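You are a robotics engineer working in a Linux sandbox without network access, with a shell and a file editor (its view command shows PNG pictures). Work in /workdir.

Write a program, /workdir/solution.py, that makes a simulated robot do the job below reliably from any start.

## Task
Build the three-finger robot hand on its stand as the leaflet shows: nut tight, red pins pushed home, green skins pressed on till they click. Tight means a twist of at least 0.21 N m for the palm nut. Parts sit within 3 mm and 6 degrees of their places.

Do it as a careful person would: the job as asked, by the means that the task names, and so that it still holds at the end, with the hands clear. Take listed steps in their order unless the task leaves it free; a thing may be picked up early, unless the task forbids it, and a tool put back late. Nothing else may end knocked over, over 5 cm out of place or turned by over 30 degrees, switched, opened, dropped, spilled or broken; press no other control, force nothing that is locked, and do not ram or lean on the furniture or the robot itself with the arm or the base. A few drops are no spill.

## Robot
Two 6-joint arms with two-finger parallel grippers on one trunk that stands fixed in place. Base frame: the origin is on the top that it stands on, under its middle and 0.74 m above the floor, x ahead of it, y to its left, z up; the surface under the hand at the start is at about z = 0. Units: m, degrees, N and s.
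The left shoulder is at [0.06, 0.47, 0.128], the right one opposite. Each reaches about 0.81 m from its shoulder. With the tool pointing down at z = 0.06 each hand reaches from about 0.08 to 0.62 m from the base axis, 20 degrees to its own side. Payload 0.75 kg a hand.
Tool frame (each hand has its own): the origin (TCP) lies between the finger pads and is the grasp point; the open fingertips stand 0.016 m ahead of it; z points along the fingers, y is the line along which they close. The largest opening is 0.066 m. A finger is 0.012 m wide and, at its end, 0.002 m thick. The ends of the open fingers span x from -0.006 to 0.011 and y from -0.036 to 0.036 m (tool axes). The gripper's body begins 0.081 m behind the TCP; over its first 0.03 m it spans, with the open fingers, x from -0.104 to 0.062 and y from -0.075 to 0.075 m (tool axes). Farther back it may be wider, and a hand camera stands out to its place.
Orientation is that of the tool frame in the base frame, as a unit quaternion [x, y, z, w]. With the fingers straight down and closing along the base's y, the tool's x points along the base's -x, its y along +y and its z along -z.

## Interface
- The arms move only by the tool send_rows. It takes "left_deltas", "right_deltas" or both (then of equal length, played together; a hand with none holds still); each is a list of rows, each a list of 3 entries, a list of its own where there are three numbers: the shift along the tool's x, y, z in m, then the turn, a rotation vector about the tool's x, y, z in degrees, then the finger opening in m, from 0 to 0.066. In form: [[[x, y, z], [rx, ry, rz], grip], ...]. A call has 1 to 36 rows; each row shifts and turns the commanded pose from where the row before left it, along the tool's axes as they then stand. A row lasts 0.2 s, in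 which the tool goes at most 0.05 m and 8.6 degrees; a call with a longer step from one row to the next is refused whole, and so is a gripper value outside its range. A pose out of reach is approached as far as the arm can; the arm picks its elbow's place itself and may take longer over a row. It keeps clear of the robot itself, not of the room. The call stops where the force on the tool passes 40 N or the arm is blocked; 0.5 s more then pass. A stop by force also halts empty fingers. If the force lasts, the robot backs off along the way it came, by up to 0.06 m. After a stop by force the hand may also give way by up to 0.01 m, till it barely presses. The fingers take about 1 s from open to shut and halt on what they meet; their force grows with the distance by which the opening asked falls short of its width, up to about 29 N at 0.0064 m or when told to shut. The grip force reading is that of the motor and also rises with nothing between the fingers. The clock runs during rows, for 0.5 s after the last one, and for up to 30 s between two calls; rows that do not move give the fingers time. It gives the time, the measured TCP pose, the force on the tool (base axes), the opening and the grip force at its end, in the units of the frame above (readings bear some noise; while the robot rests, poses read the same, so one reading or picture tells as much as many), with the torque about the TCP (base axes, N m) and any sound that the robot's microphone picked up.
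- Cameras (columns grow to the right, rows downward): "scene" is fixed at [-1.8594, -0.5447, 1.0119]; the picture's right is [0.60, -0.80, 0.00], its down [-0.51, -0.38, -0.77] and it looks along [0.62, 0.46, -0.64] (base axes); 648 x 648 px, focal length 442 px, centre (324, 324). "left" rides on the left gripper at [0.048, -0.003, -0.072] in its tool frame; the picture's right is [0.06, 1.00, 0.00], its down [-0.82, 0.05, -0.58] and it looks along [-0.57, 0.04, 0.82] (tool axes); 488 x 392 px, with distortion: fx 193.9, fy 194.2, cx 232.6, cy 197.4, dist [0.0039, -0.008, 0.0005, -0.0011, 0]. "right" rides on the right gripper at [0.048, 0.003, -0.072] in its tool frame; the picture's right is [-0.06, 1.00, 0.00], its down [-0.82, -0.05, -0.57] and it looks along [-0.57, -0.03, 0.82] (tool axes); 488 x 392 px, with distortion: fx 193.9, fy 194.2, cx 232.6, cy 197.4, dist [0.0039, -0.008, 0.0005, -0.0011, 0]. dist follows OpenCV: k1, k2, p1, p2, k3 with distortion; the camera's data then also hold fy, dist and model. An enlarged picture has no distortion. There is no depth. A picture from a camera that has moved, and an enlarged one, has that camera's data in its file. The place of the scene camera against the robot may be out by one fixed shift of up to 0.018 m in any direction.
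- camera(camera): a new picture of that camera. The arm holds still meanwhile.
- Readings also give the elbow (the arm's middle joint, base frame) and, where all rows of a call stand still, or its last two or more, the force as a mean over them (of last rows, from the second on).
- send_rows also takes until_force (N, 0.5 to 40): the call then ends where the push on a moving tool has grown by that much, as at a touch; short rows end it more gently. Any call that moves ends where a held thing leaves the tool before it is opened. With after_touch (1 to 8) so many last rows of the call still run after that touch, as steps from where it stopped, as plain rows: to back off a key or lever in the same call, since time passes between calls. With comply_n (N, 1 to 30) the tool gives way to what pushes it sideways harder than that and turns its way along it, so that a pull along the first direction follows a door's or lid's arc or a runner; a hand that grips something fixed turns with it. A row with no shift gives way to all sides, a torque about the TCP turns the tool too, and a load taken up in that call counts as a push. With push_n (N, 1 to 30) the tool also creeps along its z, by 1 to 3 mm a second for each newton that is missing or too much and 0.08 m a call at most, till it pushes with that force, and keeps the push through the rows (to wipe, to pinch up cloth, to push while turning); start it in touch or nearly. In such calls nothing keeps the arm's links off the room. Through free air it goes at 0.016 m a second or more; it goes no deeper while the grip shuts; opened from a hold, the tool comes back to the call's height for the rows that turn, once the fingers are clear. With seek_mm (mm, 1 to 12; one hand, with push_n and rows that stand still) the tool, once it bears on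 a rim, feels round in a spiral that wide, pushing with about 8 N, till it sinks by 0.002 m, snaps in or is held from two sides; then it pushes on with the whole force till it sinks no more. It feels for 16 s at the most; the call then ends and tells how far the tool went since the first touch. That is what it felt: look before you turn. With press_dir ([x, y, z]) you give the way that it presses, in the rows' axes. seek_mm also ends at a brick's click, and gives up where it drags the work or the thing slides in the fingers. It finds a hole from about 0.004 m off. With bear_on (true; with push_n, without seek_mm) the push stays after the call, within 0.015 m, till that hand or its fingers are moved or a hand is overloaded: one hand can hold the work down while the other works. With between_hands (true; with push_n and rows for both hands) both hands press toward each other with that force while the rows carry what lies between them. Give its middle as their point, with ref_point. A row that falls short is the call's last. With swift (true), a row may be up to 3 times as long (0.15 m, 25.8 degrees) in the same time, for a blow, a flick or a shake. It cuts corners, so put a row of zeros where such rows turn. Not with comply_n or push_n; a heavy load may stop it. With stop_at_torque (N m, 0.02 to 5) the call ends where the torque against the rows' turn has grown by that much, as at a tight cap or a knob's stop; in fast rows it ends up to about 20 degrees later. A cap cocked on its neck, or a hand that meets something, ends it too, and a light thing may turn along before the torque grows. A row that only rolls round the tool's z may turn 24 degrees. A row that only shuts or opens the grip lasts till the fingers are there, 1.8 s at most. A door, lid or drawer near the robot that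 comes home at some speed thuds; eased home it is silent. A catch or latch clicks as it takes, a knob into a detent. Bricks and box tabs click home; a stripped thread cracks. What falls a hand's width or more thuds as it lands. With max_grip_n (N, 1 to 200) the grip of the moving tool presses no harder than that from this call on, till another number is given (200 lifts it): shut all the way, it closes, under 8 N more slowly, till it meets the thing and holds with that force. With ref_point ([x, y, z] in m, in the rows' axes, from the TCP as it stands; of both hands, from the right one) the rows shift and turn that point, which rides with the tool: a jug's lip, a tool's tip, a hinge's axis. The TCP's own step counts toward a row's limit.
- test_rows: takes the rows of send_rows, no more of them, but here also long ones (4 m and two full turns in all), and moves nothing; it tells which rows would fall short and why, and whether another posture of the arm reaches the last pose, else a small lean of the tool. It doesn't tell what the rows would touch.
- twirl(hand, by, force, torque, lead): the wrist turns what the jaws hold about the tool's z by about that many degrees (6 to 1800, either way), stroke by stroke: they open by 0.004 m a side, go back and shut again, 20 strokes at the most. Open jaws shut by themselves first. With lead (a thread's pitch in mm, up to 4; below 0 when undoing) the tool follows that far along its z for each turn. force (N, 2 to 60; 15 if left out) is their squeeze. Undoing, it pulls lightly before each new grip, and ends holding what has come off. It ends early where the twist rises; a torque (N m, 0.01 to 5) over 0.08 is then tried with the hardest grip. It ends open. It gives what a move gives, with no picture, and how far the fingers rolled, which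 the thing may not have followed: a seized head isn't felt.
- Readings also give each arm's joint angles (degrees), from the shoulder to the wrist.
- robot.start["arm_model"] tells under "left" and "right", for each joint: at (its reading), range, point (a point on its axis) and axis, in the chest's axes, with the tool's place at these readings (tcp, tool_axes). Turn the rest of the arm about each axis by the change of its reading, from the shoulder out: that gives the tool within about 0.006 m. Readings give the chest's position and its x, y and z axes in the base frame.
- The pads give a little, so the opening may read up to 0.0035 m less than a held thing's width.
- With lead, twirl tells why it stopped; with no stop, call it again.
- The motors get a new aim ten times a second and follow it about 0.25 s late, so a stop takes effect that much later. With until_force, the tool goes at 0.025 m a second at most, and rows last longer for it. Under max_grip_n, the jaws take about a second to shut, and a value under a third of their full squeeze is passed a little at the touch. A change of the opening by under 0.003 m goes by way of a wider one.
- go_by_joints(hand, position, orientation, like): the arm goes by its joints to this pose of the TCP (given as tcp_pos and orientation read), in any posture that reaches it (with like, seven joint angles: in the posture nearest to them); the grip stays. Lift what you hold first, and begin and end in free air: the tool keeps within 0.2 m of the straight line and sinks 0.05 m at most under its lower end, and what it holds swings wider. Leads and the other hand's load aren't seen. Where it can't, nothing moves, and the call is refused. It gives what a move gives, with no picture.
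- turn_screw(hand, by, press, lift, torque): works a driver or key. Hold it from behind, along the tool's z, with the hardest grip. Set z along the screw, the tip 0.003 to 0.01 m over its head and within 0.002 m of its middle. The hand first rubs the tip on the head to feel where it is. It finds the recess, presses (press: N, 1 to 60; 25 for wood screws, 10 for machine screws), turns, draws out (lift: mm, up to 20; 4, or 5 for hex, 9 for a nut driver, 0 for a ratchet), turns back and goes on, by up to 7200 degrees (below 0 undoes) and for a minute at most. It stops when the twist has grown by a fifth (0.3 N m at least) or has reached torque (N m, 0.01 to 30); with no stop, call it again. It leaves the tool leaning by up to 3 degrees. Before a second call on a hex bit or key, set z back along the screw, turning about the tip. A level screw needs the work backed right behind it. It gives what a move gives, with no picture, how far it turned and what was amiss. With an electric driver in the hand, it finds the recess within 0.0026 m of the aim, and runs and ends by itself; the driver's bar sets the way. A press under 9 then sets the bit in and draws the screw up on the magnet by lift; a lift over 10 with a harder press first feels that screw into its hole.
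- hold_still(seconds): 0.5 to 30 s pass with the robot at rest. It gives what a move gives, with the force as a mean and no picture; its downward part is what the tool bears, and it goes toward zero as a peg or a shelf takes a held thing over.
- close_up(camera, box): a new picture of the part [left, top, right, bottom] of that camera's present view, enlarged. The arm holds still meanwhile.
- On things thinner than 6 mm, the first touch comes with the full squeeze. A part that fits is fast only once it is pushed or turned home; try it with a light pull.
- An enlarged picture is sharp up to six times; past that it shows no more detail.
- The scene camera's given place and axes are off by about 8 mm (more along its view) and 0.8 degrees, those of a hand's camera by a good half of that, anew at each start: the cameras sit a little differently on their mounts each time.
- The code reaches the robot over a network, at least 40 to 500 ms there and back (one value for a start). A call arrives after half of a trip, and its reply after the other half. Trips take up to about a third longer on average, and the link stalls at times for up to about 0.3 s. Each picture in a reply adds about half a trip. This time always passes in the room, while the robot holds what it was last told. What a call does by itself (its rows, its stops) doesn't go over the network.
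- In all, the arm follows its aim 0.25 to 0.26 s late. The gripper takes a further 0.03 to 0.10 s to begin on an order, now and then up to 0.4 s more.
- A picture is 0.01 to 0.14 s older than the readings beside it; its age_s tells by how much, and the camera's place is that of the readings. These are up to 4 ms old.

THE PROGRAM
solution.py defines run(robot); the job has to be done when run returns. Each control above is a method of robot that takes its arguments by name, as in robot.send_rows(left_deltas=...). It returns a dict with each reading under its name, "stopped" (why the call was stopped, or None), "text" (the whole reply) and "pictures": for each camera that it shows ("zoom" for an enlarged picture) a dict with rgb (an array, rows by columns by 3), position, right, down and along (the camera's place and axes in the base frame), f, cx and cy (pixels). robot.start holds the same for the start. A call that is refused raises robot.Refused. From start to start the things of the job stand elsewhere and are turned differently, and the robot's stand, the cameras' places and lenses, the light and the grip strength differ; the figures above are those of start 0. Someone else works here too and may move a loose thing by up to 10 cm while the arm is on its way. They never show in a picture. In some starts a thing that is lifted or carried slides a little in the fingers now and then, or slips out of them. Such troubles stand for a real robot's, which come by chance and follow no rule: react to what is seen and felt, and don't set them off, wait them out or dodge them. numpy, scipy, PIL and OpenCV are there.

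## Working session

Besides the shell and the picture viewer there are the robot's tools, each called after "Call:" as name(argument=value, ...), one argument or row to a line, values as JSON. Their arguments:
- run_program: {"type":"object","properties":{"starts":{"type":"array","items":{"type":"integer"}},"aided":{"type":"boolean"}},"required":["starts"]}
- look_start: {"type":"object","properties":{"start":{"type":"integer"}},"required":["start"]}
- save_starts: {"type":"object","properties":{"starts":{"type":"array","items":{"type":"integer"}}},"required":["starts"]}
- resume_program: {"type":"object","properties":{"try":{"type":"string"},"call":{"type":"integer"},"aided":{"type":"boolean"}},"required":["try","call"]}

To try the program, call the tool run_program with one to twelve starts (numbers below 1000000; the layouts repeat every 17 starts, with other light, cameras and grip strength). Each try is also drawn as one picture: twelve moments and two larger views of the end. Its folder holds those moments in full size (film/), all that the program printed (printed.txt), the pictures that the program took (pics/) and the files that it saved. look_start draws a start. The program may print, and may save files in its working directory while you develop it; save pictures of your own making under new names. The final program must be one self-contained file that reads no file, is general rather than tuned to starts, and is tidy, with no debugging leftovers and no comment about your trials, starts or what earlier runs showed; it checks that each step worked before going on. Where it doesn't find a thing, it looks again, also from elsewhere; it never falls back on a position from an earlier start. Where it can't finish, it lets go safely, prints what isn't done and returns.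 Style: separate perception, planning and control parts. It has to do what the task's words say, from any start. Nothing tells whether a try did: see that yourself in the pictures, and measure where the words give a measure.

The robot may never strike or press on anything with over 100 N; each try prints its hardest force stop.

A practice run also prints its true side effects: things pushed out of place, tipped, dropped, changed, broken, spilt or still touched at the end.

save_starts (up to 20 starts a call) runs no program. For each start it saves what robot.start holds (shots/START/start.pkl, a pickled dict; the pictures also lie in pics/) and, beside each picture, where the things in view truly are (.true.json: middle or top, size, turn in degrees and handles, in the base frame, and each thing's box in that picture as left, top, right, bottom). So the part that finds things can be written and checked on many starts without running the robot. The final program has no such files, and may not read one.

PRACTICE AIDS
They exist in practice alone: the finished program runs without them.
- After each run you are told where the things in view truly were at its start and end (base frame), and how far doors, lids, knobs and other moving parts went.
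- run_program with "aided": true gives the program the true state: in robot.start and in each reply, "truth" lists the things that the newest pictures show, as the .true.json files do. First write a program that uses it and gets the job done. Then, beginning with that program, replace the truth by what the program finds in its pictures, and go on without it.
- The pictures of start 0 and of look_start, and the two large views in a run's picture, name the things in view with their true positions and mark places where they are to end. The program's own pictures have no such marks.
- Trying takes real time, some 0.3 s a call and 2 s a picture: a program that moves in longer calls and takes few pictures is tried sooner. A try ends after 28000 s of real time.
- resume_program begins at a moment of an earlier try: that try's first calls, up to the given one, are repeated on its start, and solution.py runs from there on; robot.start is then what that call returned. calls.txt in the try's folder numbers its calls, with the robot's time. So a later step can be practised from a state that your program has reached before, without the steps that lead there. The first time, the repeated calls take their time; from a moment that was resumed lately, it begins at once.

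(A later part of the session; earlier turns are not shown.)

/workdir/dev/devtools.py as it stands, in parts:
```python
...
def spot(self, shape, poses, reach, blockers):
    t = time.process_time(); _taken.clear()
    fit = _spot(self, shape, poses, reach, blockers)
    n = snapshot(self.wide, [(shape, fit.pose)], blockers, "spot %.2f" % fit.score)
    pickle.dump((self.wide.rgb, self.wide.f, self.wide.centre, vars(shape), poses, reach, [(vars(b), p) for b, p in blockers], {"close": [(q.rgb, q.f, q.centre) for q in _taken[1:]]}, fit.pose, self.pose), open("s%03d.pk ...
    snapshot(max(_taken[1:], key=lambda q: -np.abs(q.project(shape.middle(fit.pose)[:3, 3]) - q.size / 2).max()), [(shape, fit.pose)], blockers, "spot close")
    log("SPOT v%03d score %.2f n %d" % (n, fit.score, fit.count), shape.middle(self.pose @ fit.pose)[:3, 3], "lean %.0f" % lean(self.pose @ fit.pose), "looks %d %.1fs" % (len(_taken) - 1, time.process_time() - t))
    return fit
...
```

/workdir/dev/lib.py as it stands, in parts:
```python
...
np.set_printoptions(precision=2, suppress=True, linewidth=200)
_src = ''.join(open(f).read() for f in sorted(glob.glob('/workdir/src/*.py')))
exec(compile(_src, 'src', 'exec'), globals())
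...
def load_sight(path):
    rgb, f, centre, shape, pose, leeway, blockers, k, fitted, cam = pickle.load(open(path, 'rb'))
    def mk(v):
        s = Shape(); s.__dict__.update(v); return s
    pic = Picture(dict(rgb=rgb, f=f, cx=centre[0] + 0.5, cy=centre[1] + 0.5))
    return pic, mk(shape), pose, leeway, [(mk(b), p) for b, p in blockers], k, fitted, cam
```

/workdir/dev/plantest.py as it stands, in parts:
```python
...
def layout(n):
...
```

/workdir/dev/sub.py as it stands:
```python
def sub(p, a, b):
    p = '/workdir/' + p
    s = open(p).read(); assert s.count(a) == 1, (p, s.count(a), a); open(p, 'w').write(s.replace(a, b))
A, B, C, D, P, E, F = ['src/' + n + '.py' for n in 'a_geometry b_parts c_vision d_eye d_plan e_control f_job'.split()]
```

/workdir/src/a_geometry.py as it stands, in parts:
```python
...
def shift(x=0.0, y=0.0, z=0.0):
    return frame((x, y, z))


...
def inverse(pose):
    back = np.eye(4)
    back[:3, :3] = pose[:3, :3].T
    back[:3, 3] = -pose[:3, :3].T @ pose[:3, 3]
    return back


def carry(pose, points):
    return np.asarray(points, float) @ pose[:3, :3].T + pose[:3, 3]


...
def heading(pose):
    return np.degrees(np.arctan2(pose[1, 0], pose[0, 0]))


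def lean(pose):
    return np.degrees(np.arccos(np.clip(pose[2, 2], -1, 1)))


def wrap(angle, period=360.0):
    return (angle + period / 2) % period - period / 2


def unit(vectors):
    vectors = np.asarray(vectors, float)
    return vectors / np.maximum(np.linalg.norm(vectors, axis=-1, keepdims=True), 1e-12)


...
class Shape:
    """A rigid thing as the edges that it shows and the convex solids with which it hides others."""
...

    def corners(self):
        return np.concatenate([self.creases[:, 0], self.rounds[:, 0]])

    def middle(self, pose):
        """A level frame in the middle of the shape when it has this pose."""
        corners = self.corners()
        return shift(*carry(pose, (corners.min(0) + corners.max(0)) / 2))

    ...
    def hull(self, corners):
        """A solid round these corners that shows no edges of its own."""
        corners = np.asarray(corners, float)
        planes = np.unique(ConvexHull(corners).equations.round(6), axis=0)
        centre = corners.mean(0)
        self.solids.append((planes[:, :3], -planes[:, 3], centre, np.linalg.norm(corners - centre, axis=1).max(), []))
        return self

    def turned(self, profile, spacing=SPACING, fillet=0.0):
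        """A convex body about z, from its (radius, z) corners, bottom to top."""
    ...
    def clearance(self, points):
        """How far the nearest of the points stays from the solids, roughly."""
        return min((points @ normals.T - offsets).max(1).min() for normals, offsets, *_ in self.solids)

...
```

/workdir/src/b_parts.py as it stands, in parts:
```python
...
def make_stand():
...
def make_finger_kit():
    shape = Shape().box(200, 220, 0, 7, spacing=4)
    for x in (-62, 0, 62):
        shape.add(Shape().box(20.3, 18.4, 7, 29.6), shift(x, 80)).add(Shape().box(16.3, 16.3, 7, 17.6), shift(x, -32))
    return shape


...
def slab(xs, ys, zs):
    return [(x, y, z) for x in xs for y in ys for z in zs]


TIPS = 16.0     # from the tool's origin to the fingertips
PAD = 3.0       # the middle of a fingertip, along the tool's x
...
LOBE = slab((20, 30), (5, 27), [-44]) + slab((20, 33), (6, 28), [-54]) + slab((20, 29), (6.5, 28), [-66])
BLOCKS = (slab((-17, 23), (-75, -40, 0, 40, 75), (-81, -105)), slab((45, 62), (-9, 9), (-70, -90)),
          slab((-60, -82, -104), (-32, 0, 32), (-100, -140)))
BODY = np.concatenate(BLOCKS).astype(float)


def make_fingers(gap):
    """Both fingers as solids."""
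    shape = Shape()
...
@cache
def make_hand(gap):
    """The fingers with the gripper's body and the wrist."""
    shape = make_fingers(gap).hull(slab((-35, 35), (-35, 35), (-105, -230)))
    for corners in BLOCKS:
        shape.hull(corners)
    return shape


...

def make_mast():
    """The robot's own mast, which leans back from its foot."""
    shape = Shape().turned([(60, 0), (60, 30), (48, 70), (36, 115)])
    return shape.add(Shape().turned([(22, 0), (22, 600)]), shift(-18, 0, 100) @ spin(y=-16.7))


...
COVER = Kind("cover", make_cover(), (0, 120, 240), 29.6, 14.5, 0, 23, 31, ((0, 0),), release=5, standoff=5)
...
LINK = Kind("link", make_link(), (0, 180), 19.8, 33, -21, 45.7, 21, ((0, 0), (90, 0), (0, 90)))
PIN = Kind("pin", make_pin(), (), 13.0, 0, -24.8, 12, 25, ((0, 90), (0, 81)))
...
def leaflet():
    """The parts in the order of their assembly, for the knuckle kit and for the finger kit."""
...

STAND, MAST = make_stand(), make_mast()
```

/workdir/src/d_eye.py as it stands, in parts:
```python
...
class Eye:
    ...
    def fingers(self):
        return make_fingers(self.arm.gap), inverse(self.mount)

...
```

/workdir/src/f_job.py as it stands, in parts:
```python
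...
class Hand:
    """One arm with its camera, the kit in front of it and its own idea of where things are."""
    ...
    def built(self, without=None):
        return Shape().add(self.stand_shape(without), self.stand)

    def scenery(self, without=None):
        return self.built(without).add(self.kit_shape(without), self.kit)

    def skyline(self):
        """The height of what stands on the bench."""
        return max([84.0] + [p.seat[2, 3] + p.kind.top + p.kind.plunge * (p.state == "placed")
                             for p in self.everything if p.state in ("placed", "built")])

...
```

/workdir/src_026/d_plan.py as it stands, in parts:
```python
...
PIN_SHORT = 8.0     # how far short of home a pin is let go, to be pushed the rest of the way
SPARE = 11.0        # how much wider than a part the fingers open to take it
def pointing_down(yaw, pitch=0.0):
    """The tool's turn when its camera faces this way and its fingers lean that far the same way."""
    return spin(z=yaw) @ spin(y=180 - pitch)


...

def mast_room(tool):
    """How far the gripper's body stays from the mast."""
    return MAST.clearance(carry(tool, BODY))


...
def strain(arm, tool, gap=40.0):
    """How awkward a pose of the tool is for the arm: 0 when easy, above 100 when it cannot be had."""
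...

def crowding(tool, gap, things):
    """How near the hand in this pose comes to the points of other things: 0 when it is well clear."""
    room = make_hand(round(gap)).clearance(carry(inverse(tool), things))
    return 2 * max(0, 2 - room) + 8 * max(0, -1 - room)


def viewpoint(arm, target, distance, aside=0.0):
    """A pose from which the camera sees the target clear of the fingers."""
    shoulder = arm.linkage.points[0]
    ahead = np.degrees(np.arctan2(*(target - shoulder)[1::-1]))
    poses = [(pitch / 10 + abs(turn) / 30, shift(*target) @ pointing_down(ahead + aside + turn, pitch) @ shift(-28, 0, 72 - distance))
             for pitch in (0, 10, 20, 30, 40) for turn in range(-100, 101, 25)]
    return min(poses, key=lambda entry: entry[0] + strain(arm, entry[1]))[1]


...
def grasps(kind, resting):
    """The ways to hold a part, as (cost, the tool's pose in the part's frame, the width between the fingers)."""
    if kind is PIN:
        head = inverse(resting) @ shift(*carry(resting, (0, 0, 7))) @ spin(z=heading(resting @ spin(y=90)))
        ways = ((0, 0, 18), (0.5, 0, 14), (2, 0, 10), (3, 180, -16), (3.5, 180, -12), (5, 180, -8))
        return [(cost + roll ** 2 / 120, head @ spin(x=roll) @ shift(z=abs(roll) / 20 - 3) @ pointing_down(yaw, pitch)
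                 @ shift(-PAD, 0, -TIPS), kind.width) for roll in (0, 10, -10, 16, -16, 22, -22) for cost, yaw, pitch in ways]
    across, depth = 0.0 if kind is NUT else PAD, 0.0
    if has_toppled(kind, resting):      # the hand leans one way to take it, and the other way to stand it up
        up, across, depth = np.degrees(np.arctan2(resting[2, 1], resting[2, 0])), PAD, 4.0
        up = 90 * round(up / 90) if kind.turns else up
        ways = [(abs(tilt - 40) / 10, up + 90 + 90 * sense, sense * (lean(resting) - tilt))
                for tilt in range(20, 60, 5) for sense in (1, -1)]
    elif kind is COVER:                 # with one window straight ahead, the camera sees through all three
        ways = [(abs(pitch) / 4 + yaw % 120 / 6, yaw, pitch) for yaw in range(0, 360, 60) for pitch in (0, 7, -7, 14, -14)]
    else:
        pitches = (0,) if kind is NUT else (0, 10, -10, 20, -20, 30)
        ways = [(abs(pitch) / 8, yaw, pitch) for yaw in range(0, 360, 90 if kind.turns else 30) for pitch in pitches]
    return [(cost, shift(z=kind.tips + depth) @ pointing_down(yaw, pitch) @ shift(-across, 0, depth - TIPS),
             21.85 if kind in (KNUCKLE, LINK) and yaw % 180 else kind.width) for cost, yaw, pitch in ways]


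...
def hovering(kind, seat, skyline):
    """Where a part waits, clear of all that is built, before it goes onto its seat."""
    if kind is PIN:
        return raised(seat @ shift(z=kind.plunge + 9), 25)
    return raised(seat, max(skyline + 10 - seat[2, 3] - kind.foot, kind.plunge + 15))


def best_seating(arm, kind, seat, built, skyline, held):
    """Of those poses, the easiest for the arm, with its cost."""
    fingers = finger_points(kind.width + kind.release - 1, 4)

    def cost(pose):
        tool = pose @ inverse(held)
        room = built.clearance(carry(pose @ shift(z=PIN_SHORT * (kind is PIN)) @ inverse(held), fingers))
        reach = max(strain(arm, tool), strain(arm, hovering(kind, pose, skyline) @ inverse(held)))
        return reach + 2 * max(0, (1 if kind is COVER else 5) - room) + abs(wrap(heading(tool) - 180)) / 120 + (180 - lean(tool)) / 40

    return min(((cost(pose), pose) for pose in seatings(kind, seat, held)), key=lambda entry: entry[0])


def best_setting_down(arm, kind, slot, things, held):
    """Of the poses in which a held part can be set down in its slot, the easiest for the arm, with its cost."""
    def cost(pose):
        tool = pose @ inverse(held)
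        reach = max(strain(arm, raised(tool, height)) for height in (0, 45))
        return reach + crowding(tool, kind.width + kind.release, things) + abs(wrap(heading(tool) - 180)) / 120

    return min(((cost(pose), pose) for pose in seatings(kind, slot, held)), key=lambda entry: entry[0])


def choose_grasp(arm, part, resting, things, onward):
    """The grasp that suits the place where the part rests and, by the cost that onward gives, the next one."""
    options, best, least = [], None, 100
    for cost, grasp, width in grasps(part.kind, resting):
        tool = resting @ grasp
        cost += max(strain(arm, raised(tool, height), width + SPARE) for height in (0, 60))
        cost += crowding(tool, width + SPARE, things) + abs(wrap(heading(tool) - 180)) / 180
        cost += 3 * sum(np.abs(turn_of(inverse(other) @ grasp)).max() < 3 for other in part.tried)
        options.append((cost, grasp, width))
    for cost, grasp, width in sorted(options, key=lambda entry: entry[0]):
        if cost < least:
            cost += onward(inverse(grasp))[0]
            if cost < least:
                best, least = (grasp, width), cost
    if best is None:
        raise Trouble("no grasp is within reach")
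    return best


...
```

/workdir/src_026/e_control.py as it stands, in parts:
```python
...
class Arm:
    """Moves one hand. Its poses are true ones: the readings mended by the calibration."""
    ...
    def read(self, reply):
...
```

View /tmp/m.png

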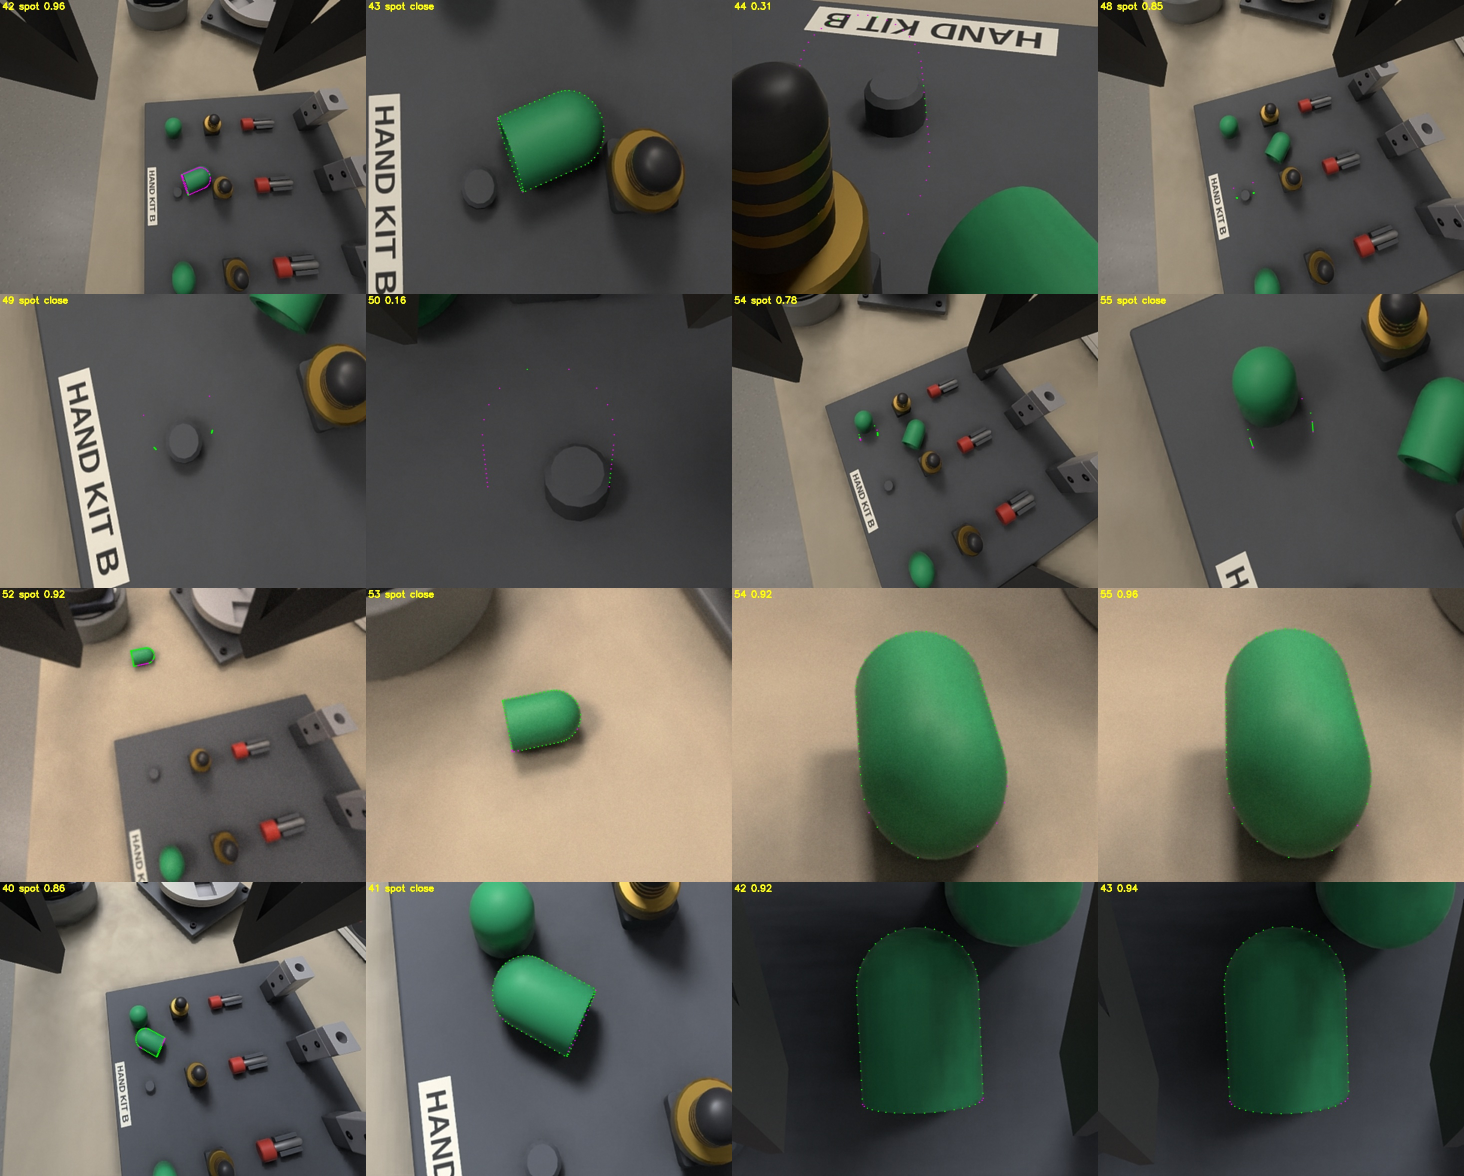

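```bash
cd /workdir && cat dev/plantest.py; for s in 121 122 125; do grep -B9 "TROUBLE in fetch" runs/026_start$s/log.txt | grep -E "^PART|left the" | grep -v EXTRA | sed 's/  */ /g' | cut -c1-60; done; grep -h -A4 "^DROP" runs/027_*/log.txt | grep -E "^DROP|TRUE" | awk '/^DROP/{if(k)print k, t, top; k=$2; t=($6>0?"tilted":"straight"); top="upright"} /TRUE/{ if (k=="pin") {top="-"} else if ($NF>30) top="toppled"; else if ($NF>4 && top!="toppled") top="askew"} END{print k,t,top}' | sort | uniq -c
```

```text
import sys, json, time; sys.path.insert(0,'/workdir/dev')
from lib import *
class R: pass
def layout(n):
    r=R(); r.start=pickle.load(open('/workdir/shots/%d/start.pkl'%n,'rb'))
    th=[]
    for c in ('scene','left','right'): th+=json.load(open('/workdir/shots/%d/pics/000_%s.true.json'%(n,c)))['things']
    g=lambda name:[t for t in th if t['name']==name]
    P=lambda t:shift(t['centre'][0]*1000,t['centre'][1]*1000)@spin(z=t['yaw'])
    st=P(g('palm stand')[0])@spin(z=90)
    A=P(g('palm cover')[0])@shift(38,-38.2)
    if g('finger kit board'): Bk=P(g('finger kit board')[0])
    else:
        ls=sorted(g('finger link'),key=lambda t:t['centre'][1]); Bk=P(ls[-1])@shift(62,-80)
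    return r,st,A,Bk
if __name__=='__main__':
  for n in map(int,sys.argv[1:]):
    r,st,A,Bk=layout(n)
    palm,digits=leaflet(); parts=palm+digits
    out=[]; t0=time.time()
    for side,kit,share in (('left',A,palm),('right',Bk,digits)):
        h=Hand.__new__(Hand); h.arm=Arm(r,side); h.everything=parts; h.stand=st; h.kit=kit; h.parts=share; h.board=make_knuckle_kit() if side=='left' else make_finger_kit()
        for p in share:
            try:
                things=h.scenery(without=p).corners()[::3]; onward=partial(best_seating,h.arm,p.kind,st@p.seat,h.built(),h.skyline())
                g,w=choose_grasp(h.arm,p,kit@p.slot,things,onward)
                tool=kit@p.slot@g
                c,seat=onward(inverse(g)); cr=crowding(tool,w+SPARE,things)
                s=strain(h.arm,tool,w+SPARE)
                out.append('%s%d/%d%s'%(p.kind.name[:2],s,c,'(%d,%d)'%(180-lean(tool),base_room(h.arm,tool,w+SPARE)) if s>1 else '(%d)'%(180-lean(tool)) if lean(tool)<179 else '')+('C%d'%cr if cr>0.5 else '')+('Y60' if p.kind is COVER and abs(wrap(heading(g)-180,120))>10 else ''))
            except Trouble: out.append(p.kind.name+' NONE')
            p.state='built'
    print(n,Bk[:2,3].round(),' '.join(out),'%.0fs'%(time.time()-t0),flush=True)
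PART link 6 loose t585 call 334
 t602 r rows 11 at [ 213.99 -273.92 107.49] lead [0. 0.51 0.
TROUBLE in fetch a move was stopped: stopped in row 11 (righ
 t44 l rows 11 at [ 57.8 277.02 78.94] lead [0. 0.32 0.37 0.
TROUBLE in fetch a move was stopped: stopped in row 9 (left 
 t98 l rows 9 at [ 58.59 276.14 102.51] lead [0. 0.32 0.37 0
TROUBLE in fetch a move was stopped: stopped in row 8 (left 
PART knuckle 0 loose t161 call 60
PART knuckle 0 loose t224 call 81
 t933 r rows 11 at [ 208.12 -260.67 105.11] lead [0. 0.63 0.
TROUBLE in fetch a move was stopped: stopped in row 9 (right
 t595 r rows 11 at [ 227.51 -271.03 108.68] lead [0. 0.46 0.
TROUBLE in fetch a move was stopped: stopped in row 11 (righ
      1 core straight toppled
      4 core straight upright
      5 core tilted toppled
      2 core tilted upright
     12 cover straight upright
      1 knuckle straight upright
      3 knuckle tilted toppled
      8 knuckle tilted upright
      1 link straight askew
      2 link straight upright
      3 link tilted toppled
      6 link tilted upright
      4 nut straight upright
      8 nut tilted askew
      4 pin straight -
      8 pin tilted -
      1 skin straight toppled
      1 skin straight upright
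      9 skin tilted toppled
```

View /workdir/runs/027_start141/film.png

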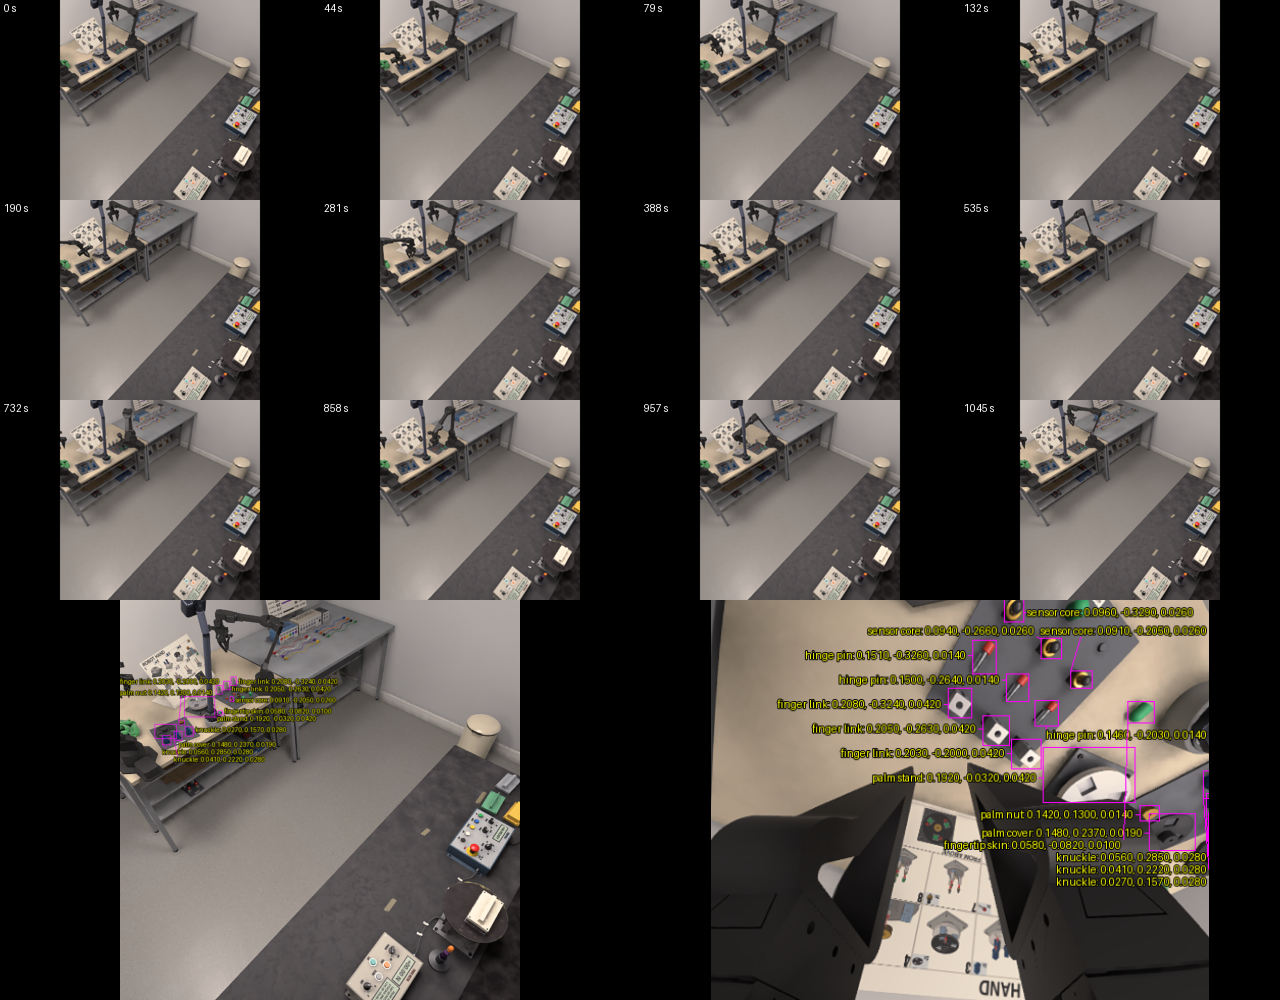

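```bash
cd /workdir && cat > /tmp/t3.py <<'EOF'
import sys; sys.path.insert(0, '/workdir/dev')
from lib import *
from plantest import layout
for s, n, at in ((141, 54, (56.87, -79.47, 37.28)), (138, 42, (63.13, -221.71, 36.06))):
    pic, shape, pose, leeway, blockers, kw, fitted, cam = load_sight('/workdir/runs/027_start%d/s%03d.pkl' % (s, n))
    tool = cam @ blockers[0][1]; tool[:3, 3] = at
    r, st, A, Bk = layout(s % 17)
    print(s, 'lean %.0f' % (180 - lean(tool)), 'x', tool[:3, 0], 'z', tool[:3, 2], 'stand', st[:2, 3], heading(st))
    for b in BLOCKS:
        p = carry(tool, np.array(b, float)); print('   lowest', p[p[:, 2].argsort()[:3]].round().tolist())
    sc = blockers[1][0]
    pts = carry(inverse(tool), sc.corners()); 
    h = make_hand(30)
    d = np.array([h.clearance(p[None]) for p in pts[::2]]); i = d.argsort()[:3]
    print('   nearest scenery', d[i], sc.corners()[::2][i].round().tolist(), 'in tool', pts[::2][i].round().tolist())
EOF
python3 /tmp/t3.py; ls runs/019*/ | head -30
```

```text
141 lean 45 x [ 0.71  0.03 -0.7 ] z [-0.7  -0.03 -0.71] stand [192. -32.] 15.999999999999996
   lowest [[127.0, -2.0, 79.0], [129.0, -37.0, 79.0], [130.0, -77.0, 79.0]]
   lowest [[150.0, -67.0, 43.0], [150.0, -85.0, 43.0], [138.0, -67.0, 55.0]]
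   lowest [[84.0, -46.0, 151.0], [85.0, -78.0, 151.0], [86.0, -110.0, 151.0]]
   nearest scenery [-4.5  -2.68 -2.16] [[151.0, -80.0, 50.0], [147.0, -77.0, 50.0], [154.0, -82.0, 50.0]] in tool [[58.0, 4.0, -75.0], [55.0, 1.0, -73.0], [60.0, 6.0, -77.0]]
138 lean 40 x [ 0.57 -0.51  0.64] z [ 0.48 -0.43 -0.77] stand [197. -37.] 22.999999999999993
   lowest [[65.0, -122.0, 87.0], [41.0, -149.0, 87.0], [15.0, -178.0, 87.0]]
   lowest [[62.0, -208.0, 119.0], [50.0, -221.0, 119.0], [71.0, -217.0, 129.0]]
   lowest [[-23.0, -102.0, 46.0], [-44.0, -126.0, 46.0], [-66.0, -150.0, 46.0]]
   nearest scenery [5.97 6.02 6.1 ] [[62.0, -206.0, 34.0], [62.0, -206.0, 33.0], [62.0, -206.0, 32.0]] in tool [[-10.0, -11.0, -6.0], [-11.0, -11.0, -5.0], [-12.0, -11.0, -4.0]]
calls.txt
film
film.png
log.txt
pics
printed.txt
s001.pkl
s002.pkl
s003.pkl
s004.pkl
s005.pkl
s006.pkl
s007.pkl
s008.pkl
shots.pkl
solution.py
v001.jpg
v002.jpg
v003.jpg
v004.jpg
v005.jpg
v006.jpg
v007.jpg
v008.jpg
```

```bash
cd /workdir && cat > /tmp/p3.py <<'EOF'
import sys; sys.path.insert(0, '/workdir/dev')
from sub import *
import glob
sub(A, '''    def corners(self):
        return np.concatenate([self.creases[:, 0], self.rounds[:, 0]])
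''', '''    def surface(self):
        """Points along the creases and all over the round faces."""
        base, axis, radius = self.rounds[:, 0], self.rounds[:, 1], self.rounds[:, 2, :1]
        out = radius * unit(np.cross(axis, (1, 0.01, 0.001)))
        rings = [base + np.cos(angle) * out + np.sin(angle) * np.cross(axis, out) for angle in np.arange(8) * np.pi / 4]
        return np.concatenate([self.creases[:, 0]] + rings)
''')
sub(A, '''        corners = self.corners()
        return shift(*carry(pose, (corners.min(0) + corners.max(0)) / 2))''', '''        points = self.surface()
        return shift(*carry(pose, (points.min(0) + points.max(0)) / 2))''')
for f in glob.glob('/workdir/src/*.py'):
    s = open(f).read(); open(f, 'w').write(s.replace('.corners()', '.surface()'))
sub(B, '''BLOCKS = (slab((-17, 23), (-75, -40, 0, 40, 75), (-81, -105)), slab((45, 62), (-9, 9), (-70, -90)),
          slab((-60, -82, -104), (-32, 0, 32), (-100, -140)))
BODY = np.concatenate(BLOCKS).astype(float)


def make_fingers(gap):''', '''BLOCKS = (slab((-17, 23), (-75, -40, 0, 40, 75), (-81, -105)), slab((45, 62), (-9, 9), (-70, -90)),
          slab((-60, -82, -104), (-32, 0, 32), (-100, -140)), slab((-28, 0, 28), (-28, 0, 28), (-105, -170, -230)))
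BODY = np.concatenate(BLOCKS).astype(float)


@cache
def make_fingers(gap):''')
sub(B, '''@cache
def make_hand(gap):
    """The fingers with the gripper's body and the wrist."""
    shape = make_fingers(gap).hull(slab((-35, 35), (-35, 35), (-105, -230)))
''', '''def make_body():
    """The gripper's body and the wrist as solids."""
    shape = Shape()
''')
sub(B, '''def make_mast():
    """The robot's own mast, which leans back from its foot."""
    shape = Shape().turned([(60, 0), (60, 30), (48, 70), (36, 115)])
''', '''def make_surroundings():
    """The robot's own mast, which leans back from its foot, and the far part of the bench, where the leaflet stands."""
    shape = Shape().hull(slab((345, 600), (-330, 250), [0]) + slab((440, 600), (-330, 250), [270]))
    shape.turned([(60, 0), (60, 30), (48, 70), (36, 115)])
''')
sub(B, "STAND, MAST = make_stand(), make_mast()", "STAND, GRIPPER, SURROUNDINGS = make_stand(), make_body(), make_surroundings()")
sub(P, '''def mast_room(tool):
    """How far the gripper's body stays from the mast."""
    return MAST.clearance(carry(tool, BODY))
''', '''class Clutter:
    """The things on the bench, of which the hand has to keep clear."""

    def __init__(self, shape):
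        self.shape, self.points = shape, shape.surface()[::2]

    def room(self, tool, solids, points):
        return min(solids.clearance(carry(inverse(tool), self.points)), self.shape.clearance(carry(tool, points)))

    def body_cost(self, tool):
        """0 when the gripper's body is well clear with the tool in this pose, above 100 when it is not clear."""
        room = self.room(tool, GRIPPER, BODY)
        return 100.0 * (room < 4) + max(0, 16 - room) / 3

    def crowding(self, tool, gap):
        """The same for the whole hand, whose fingers may brush against something."""
        room = self.room(tool, make_fingers(round(gap)), slab((-2, 8), (-gap / 2, gap / 2), [TIPS]))
        return self.body_cost(tool) + 2 * max(0, 2 - room) + 8 * max(0, -1 - room)


def mast_room(tool):
    """How far the gripper's body stays from the mast and the leaflet."""
    return SURROUNDINGS.clearance(carry(tool, BODY))
''')
s = open('/workdir/' + P).read()
a, b = s.index('def crowding(tool, gap, things)'), s.index('def viewpoint(')
open('/workdir/' + P, 'w').write(s[:a] + s[b:])
sub(P, '''def best_seating(arm, kind, seat, built, skyline, held):''', '''def best_seating(arm, kind, seat, clutter, skyline, held):''')
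sub(P, '''        room = built.clearance(carry(pose @ shift(z=PIN_SHORT * (kind is PIN)) @ inverse(held), fingers))
        reach = max(strain(arm, tool), strain(arm, hovering(kind, pose, skyline) @ inverse(held)))
        return reach + 2 * max(0, (1 if kind is COVER else 5) - room) + abs(wrap(heading(tool) - 180)) / 120 + (180 - lean(tool)) / 40
''', '''        reach = max(strain(arm, tool), strain(arm, hovering(kind, pose, skyline) @ inverse(held)))
        if reach >= 100:
            return reach
        room = clutter.shape.clearance(carry(pose @ shift(z=PIN_SHORT * (kind is PIN)) @ inverse(held), fingers))
        crowding = clutter.body_cost(tool) + 2 * max(0, (1 if kind is COVER else 5) - room)
        return reach + crowding + abs(wrap(heading(tool) - 180)) / 120 + (180 - lean(tool)) / 40
''')
sub(P, "def best_setting_down(arm, kind, slot, things, held):", "def best_setting_down(arm, kind, slot, clutter, held):")
sub(P, "reach + crowding(tool, kind.width + kind.release, things)", "reach + clutter.crowding(tool, kind.width + kind.release)")
sub(P, "def choose_grasp(arm, part, resting, things, onward):", "def choose_grasp(arm, part, resting, clutter, onward):")
sub(P, "cost += crowding(tool, width + SPARE, things) +", "cost += clutter.crowding(tool, width + SPARE) +")
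sub(P, '''        ways = [(abs(tilt - 40) / 10, up + 90 + 90 * sense, sense * (lean(resting) - tilt))
                for tilt in range(20, 60, 5) for sense in (1, -1)]''', '''        ways = [(abs(tilt - 40) / 10, up + 90 + 90 * sense, sense * (lean(resting) - tilt))
                for tilt in range(0, 60, 7) for sense in (1, -1)]''')
sub(D, "return make_fingers(self.arm.gap), inverse(self.mount)", "return make_fingers(round(self.arm.gap, 1)), inverse(self.mount)")
EOF
python3 /tmp/p3.py && cat > /tmp/t4.py <<'EOF'
import sys, time; sys.path.insert(0, '/workdir/dev')
from lib import *
from plantest import layout
for n in (3, 7, 10):
    r, st, A, Bk = layout(n)
    palm, digits = leaflet(); parts = palm + digits
    h = Hand.__new__(Hand); h.arm = Arm(r, 'right'); h.everything = parts; h.stand = st; h.kit = Bk; h.parts = digits; h.board = make_finger_kit()
    for p in palm: p.state = 'built'
    for p in digits:
        if p.kind is not PIN:
            cl = Clutter(h.scenery(without=p)); out = []
            for sense in (1, -1):
                for L in (40, 50, 60, 70, 80, 90):
                    cs = []
                    for up in ((0, 90) if p.kind is LINK else (0,)):
                        g = shift(z=p.kind.tips + 4) @ pointing_down(up + 90 + 90 * sense, sense * L) @ shift(-PAD, 0, 4 - TIPS)
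                        c, pose = best_seating(h.arm, p.kind, st @ p.seat, cl, h.skyline(), inverse(g))
                        cs.append('%d' % c if c < 100 else '-')
                    out.append('/'.join(cs))
                out.append('|')
            print(n, p.kind.name, ' '.join(out), flush=True)
        p.state = 'built'
g = shift(z=0) @ pointing_down(180, 60); print('sense +1: tool x in part', g[:3, 0], 'z', g[:3, 2])
EOF
time python3 /tmp/t4.py
```

```text
3 link 1/3 2/- 4/- -/- -/- -/- | 1/6 1/- 4/- -/- -/- -/- |
3 link 1/6 3/- 15/- 28/- 31/- -/- | 1/- 6/- 18/- 28/- 30/- -/- |
3 link 1/2 1/2 1/2 2/2 2/3 5/2 | 2/1 2/1 2/1 2/2 3/2 -/- |
3 core 1 1 1 2 2 2 | 1 1 1 2 2 2 |
3 core 1 1 3 6 9 32 | 1 1 1 3 5 7 |
3 core 1 1 1 2 2 4 | 1 1 1 2 2 2 |
3 skin 1 1 1 2 2 2 | 1 1 1 2 2 2 |
3 skin 1 1 2 4 6 22 | 1 1 1 2 2 6 |
3 skin 1 1 1 2 2 2 | 1 1 1 2 2 2 |
7 link 1/3 1/- 1/- 2/- 4/- -/- | 2/5 2/- 2/- 4/- 5/- -/- |
7 link 1/1 4/1 16/4 28/- 31/- -/- | 1/2 8/4 19/- 28/- 31/- -/- |
7 link 1/2 1/2 1/2 2/2 2/3 5/2 | 2/1 2/1 2/1 2/2 3/2 -/- |
7 core 1 1 1 2 2 2 | 1 1 2 2 2 2 |
7 core 1 1 1 3 6 12 | 1 1 1 3 5 8 |
7 core 1 1 1 2 3 4 | 1 1 2 2 2 4 |
7 skin 1 1 1 2 2 2 | 1 1 2 2 2 2 |
7 skin 1 1 1 2 3 8 | 1 1 1 2 2 6 |
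7 skin 1 1 1 1 2 2 | 1 1 1 2 2 2 |
10 link 1/1 1/2 1/2 1/2 2/2 -/4 | 2/1 2/1 5/2 7/6 7/- -/- |
10 link 2/1 3/1 15/1 28/4 31/5 -/8 | 1/2 6/2 18/2 28/5 33/6 -/- |
10 link 3/1 -/2 4/2 4/4 6/- -/- | 3/1 -/1 5/1 4/4 -/- -/- |
10 core 1 1 1 2 4 7 | 1 1 1 2 4 7 |
10 core 1 1 1 2 6 9 | 1 1 1 3 6 8 |
10 core 1 1 1 1 2 2 | 1 1 1 2 2 3 |
10 skin 1 1 1 2 2 2 | 1 1 1 2 2 4 |
10 skin 1 1 1 1 2 6 | 1 1 1 1 2 6 |
10 skin 1 1 1 1 2 2 | 1 1 1 1 2 3 |
sense +1: tool x in part [ 0.5  -0.   -0.87] z [-0.87  0.   -0.5 ]
real	2m57.351s
user	4m15.043s
sys	0m17.347s
```

```bash
cd /workdir
sed -n '/^class Clutter/,$p' src/d_plan.py; grep -n "things\|crowding\|best_se\|choose_grasp" src/f_job.py
```

```text
class Clutter:
    """The things on the bench, of which the hand has to keep clear."""

    def __init__(self, shape):
        self.shape, self.points = shape, shape.surface()[::2]

    def room(self, tool, solids, points):
        return min(solids.clearance(carry(inverse(tool), self.points)), self.shape.clearance(carry(tool, points)))

    def body_cost(self, tool):
        """0 when the gripper's body is well clear with the tool in this pose, above 100 when it is not clear."""
        room = self.room(tool, GRIPPER, BODY)
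        return 100.0 * (room < 4) + max(0, 16 - room) / 3

    def crowding(self, tool, gap):
        """The same for the whole hand, whose fingers may brush against something."""
        room = self.room(tool, make_fingers(round(gap)), slab((-2, 8), (-gap / 2, gap / 2), [TIPS]))
        return self.body_cost(tool) + 2 * max(0, 2 - room) + 8 * max(0, -1 - room)


def mast_room(tool):
    """How far the gripper's body stays from the mast and the leaflet."""
    return SURROUNDINGS.clearance(carry(tool, BODY))


def base_room(arm, tool, gap):
    """How far the fingers stay from the base of their own arm."""
    points = carry(tool, finger_points(gap))
    return np.maximum(np.linalg.norm(points[:, :2] - arm.linkage.points[0, :2], axis=1) - 110, points[:, 2] - 88).min()


def route(start, goal, height, roll):
    """Positions of the tool, a row each, and the share of its turn: up, round the mast and down."""
    ends = np.array([start[:3, 3], goal[:3, 3]])
    radii, angles = np.linalg.norm(ends[:, :2], axis=1), np.arctan2(ends[:, 1], ends[:, 0])
    wide = roll > 30 or abs(angles[1] - angles[0]) > 0.6
    swing = np.maximum(radii, 165 if wide else 0)
    heights = np.maximum(ends[:, 2], height)
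    stops = np.array([(radii[0], angles[0], ends[0, 2], 0), (radii[0], angles[0], heights[0], 0),
                      (swing[0], angles[0], heights[0], 0), (swing[1], angles[1], heights[1], 1),
                      (radii[1], angles[1], heights[1], 1), (radii[1], angles[1], ends[1, 2], 1)])
    rows = []
    for one, other in zip(stops, stops[1:]):
        change = np.abs(other - one)
        length = np.linalg.norm(change[:3] * (1, swing.max(), 1))
        count = int(np.ceil(max(length / 22, change[3] * roll / 5.5) - 1e-6))
        shares = np.arange(1, count + 1) / max(count, 1)
        for radius, angle, z, share in one + (shares - np.sin(2 * np.pi * shares) / 20)[:, None] * (other - one):
            rows.append(((radius * np.cos(angle), radius * np.sin(angle), z), share))
    return rows or [(ends[1], 1.0)]


def strain(arm, tool, gap=40.0):
    """How awkward a pose of the tool is for the arm: 0 when easy, above 100 when it cannot be had."""
    joints = arm.calibration.joints_for(tool)
    if joints is None:
        return 1000.0
    room, stretch, mast = arm.linkage.room(joints), arm.linkage.stretch(joints), mast_room(tool)
    base = min(base_room(arm, pose, gap) for pose in (tool, arm.linkage.pose(joints)))
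    bend, floor = joints[4], carry(tool, BODY)[:, 2].min()
    barred = room < 4 or stretch > 0.985 or mast < 3 or base < 1 or bend < 15 or floor < 14
    return (100.0 * barred + max(0, 20 - room) / 4 + max(0, stretch - 0.89) * 70 + max(0, 25 - mast) / 4
            + max(0, 10 - base) / 1.5 + max(0, 30 - bend) / 5 + max(0, 25 - floor) / 5)


def viewpoint(arm, target, distance, aside=0.0):
    """A pose from which the camera sees the target clear of the fingers."""
    shoulder = arm.linkage.points[0]
    ahead = np.degrees(np.arctan2(*(target - shoulder)[1::-1]))
    poses = [(pitch / 10 + abs(turn) / 30, shift(*target) @ pointing_down(ahead + aside + turn, pitch) @ shift(-28, 0, 72 - distance))
             for pitch in (0, 10, 20, 30, 40) for turn in range(-100, 101, 25)]
    return min(poses, key=lambda entry: entry[0] + strain(arm, entry[1]))[1]


def has_toppled(kind, resting):
    return kind is not PIN and lean(resting) > 45


def grasps(kind, resting):
    """The ways to hold a part, as (cost, the tool's pose in the part's frame, the width between the fingers)."""
    if kind is PIN:
        head = inverse(resting) @ shift(*carry(resting, (0, 0, 7))) @ spin(z=heading(resting @ spin(y=90)))
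        ways = ((0, 0, 18), (0.5, 0, 14), (2, 0, 10), (3, 180, -16), (3.5, 180, -12), (5, 180, -8))
        return [(cost + roll ** 2 / 120, head @ spin(x=roll) @ shift(z=abs(roll) / 20 - 3) @ pointing_down(yaw, pitch)
                 @ shift(-PAD, 0, -TIPS), kind.width) for roll in (0, 10, -10, 16, -16, 22, -22) for cost, yaw, pitch in ways]
    across, depth = 0.0 if kind is NUT else PAD, 0.0
    if has_toppled(kind, resting):      # the hand leans one way to take it, and the other way to stand it up
        up, across, depth = np.degrees(np.arctan2(resting[2, 1], resting[2, 0])), PAD, 4.0
        up = 90 * round(up / 90) if kind.turns else up
        ways = [(abs(tilt - 40) / 10, up + 90 + 90 * sense, sense * (lean(resting) - tilt))
                for tilt in range(0, 60, 7) for sense in (1, -1)]
    elif kind is COVER:                 # with one window straight ahead, the camera sees through all three
        ways = [(abs(pitch) / 4 + yaw % 120 / 6, yaw, pitch) for yaw in range(0, 360, 60) for pitch in (0, 7, -7, 14, -14)]
    else:
        pitches = (0,) if kind is NUT else (0, 10, -10, 20, -20, 30)
        ways = [(abs(pitch) / 8, yaw, pitch) for yaw in range(0, 360, 90 if kind.turns else 30) for pitch in pitches]
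    return [(cost, shift(z=kind.tips + depth) @ pointing_down(yaw, pitch) @ shift(-across, 0, depth - TIPS),
             21.85 if kind in (KNUCKLE, LINK) and yaw % 180 else kind.width) for cost, yaw, pitch in ways]


def seatings(kind, seat, held):
    """The poses in which a part that is held so may go onto its seat."""
    if kind is PIN:
        up, level = -held[2, :3], seat[2, :3]
        upright = np.degrees(np.arctan2(level[1], level[0]) - np.arctan2(up[1], up[0]))
        return [seat @ spin(z=upright + turn) for turn in range(-40, 41, 5)]
    return [seat @ spin(z=turn) for turn in kind.turns or range(0, 360, 15)]


def hovering(kind, seat, skyline):
    """Where a part waits, clear of all that is built, before it goes onto its seat."""
    if kind is PIN:
        return raised(seat @ shift(z=kind.plunge + 9), 25)
    return raised(seat, max(skyline + 10 - seat[2, 3] - kind.foot, kind.plunge + 15))


def best_seating(arm, kind, seat, clutter, skyline, held):
    """Of those poses, the easiest for the arm, with its cost."""
    fingers = finger_points(kind.width + kind.release - 1, 4)

    def cost(pose):
        tool = pose @ inverse(held)
        reach = max(strain(arm, tool), strain(arm, hovering(kind, pose, skyline) @ inverse(held)))
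        if reach >= 100:
            return reach
        room = clutter.shape.clearance(carry(pose @ shift(z=PIN_SHORT * (kind is PIN)) @ inverse(held), fingers))
        crowding = clutter.body_cost(tool) + 2 * max(0, (1 if kind is COVER else 5) - room)
        return reach + crowding + abs(wrap(heading(tool) - 180)) / 120 + (180 - lean(tool)) / 40

    return min(((cost(pose), pose) for pose in seatings(kind, seat, held)), key=lambda entry: entry[0])


def best_setting_down(arm, kind, slot, clutter, held):
    """Of the poses in which a held part can be set down in its slot, the easiest for the arm, with its cost."""
    def cost(pose):
        tool = pose @ inverse(held)
        reach = max(strain(arm, raised(tool, height)) for height in (0, 45))
        return reach + clutter.crowding(tool, kind.width + kind.release) + abs(wrap(heading(tool) - 180)) / 120

    return min(((cost(pose), pose) for pose in seatings(kind, slot, held)), key=lambda entry: entry[0])


def choose_grasp(arm, part, resting, clutter, onward):
    """The grasp that suits the place where the part rests and, by the cost that onward gives, the next one."""
    options, best, least = [], None, 100
    for cost, grasp, width in grasps(part.kind, resting):
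        tool = resting @ grasp
        cost += max(strain(arm, raised(tool, height), width + SPARE) for height in (0, 60))
        cost += clutter.crowding(tool, width + SPARE) + abs(wrap(heading(tool) - 180)) / 180
        cost += 3 * sum(np.abs(turn_of(inverse(other) @ grasp)).max() < 3 for other in part.tried)
        options.append((cost, grasp, width))
    for cost, grasp, width in sorted(options, key=lambda entry: entry[0]):
        if cost < least:
            cost += onward(inverse(grasp))[0]
            if cost < least:
                best, least = (grasp, width), cost
    if best is None:
        raise Trouble("no grasp is within reach")
    return best


def stroke_ends(arm):
    """How far the hand can turn back and on about its own axis, clear of the mast and of the joint's ends."""
    def free(angle):
        return abs(arm.joints[5] + angle * arm.linkage.handedness) < 165 and mast_room(arm.pose @ spin(z=angle)) > 10

    back = on = 0
    while free(back - 5):
        back -= 5
    while free(on + 5):
        on += 5
    return back, on
28:    """One arm with its camera, the kit in front of it and its own idea of where things are."""
178:        things = scenery.surface()[::3]
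180:            onward = partial(best_setting_down, arm, kind, self.kit @ part.slot, things)
182:            onward = partial(best_seating, arm, kind, self.stand @ part.seat, self.built(without=part), self.skyline())
183:        grasp, width = choose_grasp(arm, part, resting, things, onward)
224:        slot = best_setting_down(arm, kind, self.kit @ part.slot, self.scenery().surface()[::3], self.held)[1]
256:        cost, seat = best_seating(self.arm, kind, self.stand @ part.seat, self.built(), self.skyline(), self.held)
```

```bash
cd /workdir && for s in $(seq 130 141); do grep -E "^DROP|TRUE|^SPOT|^RESULT" runs/027_start$s/log.txt | sed 's/  */ /g; s/\[ /[/' | awk -v s=$s '/^DROP/{k=$2; t=""; sp=""} /TRUE/{ if (k=="pin" || $NF>3) t=t" "$(NF-4)$(NF-3)$(NF-2)" tilt"$NF} /^SPOT/{sp=sp" "$2":"$4} /^RESULT/{ if ($0 ~ /nowhere|not in its/ || (k=="core" && t!="") || (k=="nut" && $3=="FAIL")) print s,k,$3,t,"|",sp}' | cut -c1-210; done
```

```text
130 knuckle OK  |  v009:0.87 v015:0.77
130 core FAIL  |  v061:0.54 v063:0.42 v065:0.53 v067:0.54 v069:0.48 v071:0.51 v073:0.53 v075:0.52 v077:0.45 v082:0.48 v084:0.46 v086:0.47 v088:0.61 v090:0.44 v092:0.53 v094:0.53 v096:0.48 v098:0.49
131 core FAIL  [140.-207.20.] tilt125 |  v051:0.65 v053:0.57 v055:0.70
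132 skin FAIL  [38.-259.17.] tilt90 |  v042:0.96 v048:0.85 v054:0.78 v060:0.92 v066:0.91
132 core FAIL  [37.-321.16.] tilt93 |  v073:0.53 v075:0.77
133 knuckle OK  |  v009:0.84 v015:0.95
133 skin OK  [41.-313.17.] tilt90 |  v051:0.83 v057:1.00
133 core FAIL  [88.-236.17.] tilt109 |  v066:0.60 v068:0.66 v070:0.62 v072:0.65 v074:0.70
133 link OK  [198.-204.55.] tilt10 |  v089:0.66 v095:0.75
134 nut FAIL  [135.138.17.] tilt27 |  v018:0.46 v020:0.61 v022:0.60 v024:0.47 v026:0.43 v028:0.44 v030:0.70
134 link FAIL  [223.-141.12.] tilt92 |  v083:0.76 v093:0.57 v095:0.54 v097:0.56 v099:0.53 v101:0.46 v103:0.49 v105:0.58 v107:0.55 v109:0.56 v114:0.55 v116:0.55 v118:0.55 v120:0.49 v122:0.43 v124:0.52 v126:0.47 
136 core FAIL  [67.-256.20.] tilt124 |  v060:0.67
136 pin FAIL  [138.-265.17.] tilt101 [140.-324.14.] tilt90 |  v066:0.58 v068:0.61 v070:0.58 v072:0.52 v074:0.48 v076:0.47 v078:0.47 v080:0.52 v082:0.45 v087:0.57 v089:0.56 v091:0.61 v093:0.59 v095:0.63 v097:0.4
137 pin FAIL  [167.-205.14.] tilt90 [167.-267.14.] tilt90 [203.-473.7.] tilt90 |  v063:0.46 v065:0.43 v067:0.46 v069:0.47 v071:0.49 v073:0.51 v075:0.49 v077:0.51 v079:0.53 v084:0.46 v086:0.59 v088:0.49 v090:0.4
138 core FAIL  [111.-288.21.] tilt130 |  v051:0.56 v053:0.51 v055:0.54 v057:0.52 v059:0.58 v061:0.46 v063:0.44 v065:0.56 v067:0.52 v072:0.55 v074:0.56 v076:0.54 v078:0.53 v080:0.53 v082:0.51 v084:0.50 v086:0.48
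138 link OK  [261.-240.16.] tilt97 |  v103:0.81 v113:0.89
139 core FAIL  [125.-359.17.] tilt105 |  v049:0.64 v051:0.65 v053:0.46 v055:0.50 v057:0.61 v059:0.45 v061:0.47 v063:0.56 v065:0.50 v070:0.65 v072:0.66 v074:0.46 v076:0.50 v078:0.64 v080:0.48 v082:0.45 v084:0.50
139 link FAIL  [251.-357.14.] tilt90 |  v101:0.51 v103:0.53 v105:0.49 v107:0.42 v109:0.45 v111:0.42 v113:0.34 v115:0.56 v117:0.48 v122:0.54 v124:0.54 v126:0.50 v128:0.43 v130:0.51 v132:0.47 v134:0.35 v136:0.58 
140 nut OK  [164.132.17.] tilt26 |  v018:0.56 v020:0.47 v022:0.54 v024:0.57 v026:0.49 v028:0.56 v030:0.62 v032:0.62 v034:0.62 v039:0.56 v041:0.47 v043:0.53 v045:0.68
140 skin OK  [39.-178.17.] tilt90 |  v067:0.96 v074:0.94
140 core FAIL  [73.-143.10.] tilt105 |  v086:0.79
140 pin OK  [122.-203.18.] tilt103 [123.-267.14.] tilt90 [124.-329.14.] tilt90 |  v092:0.57 v094:0.54 v096:0.56 v098:0.64 v100:0.65 v102:0.60 v104:0.44 v106:0.62 v108:0.62 v113:0.56 v115:0.55 v117:0.59 v119:0.6
141 core OK  [118.-251.16.] tilt100 |  v063:0.61 v065:0.62 v067:0.72
```

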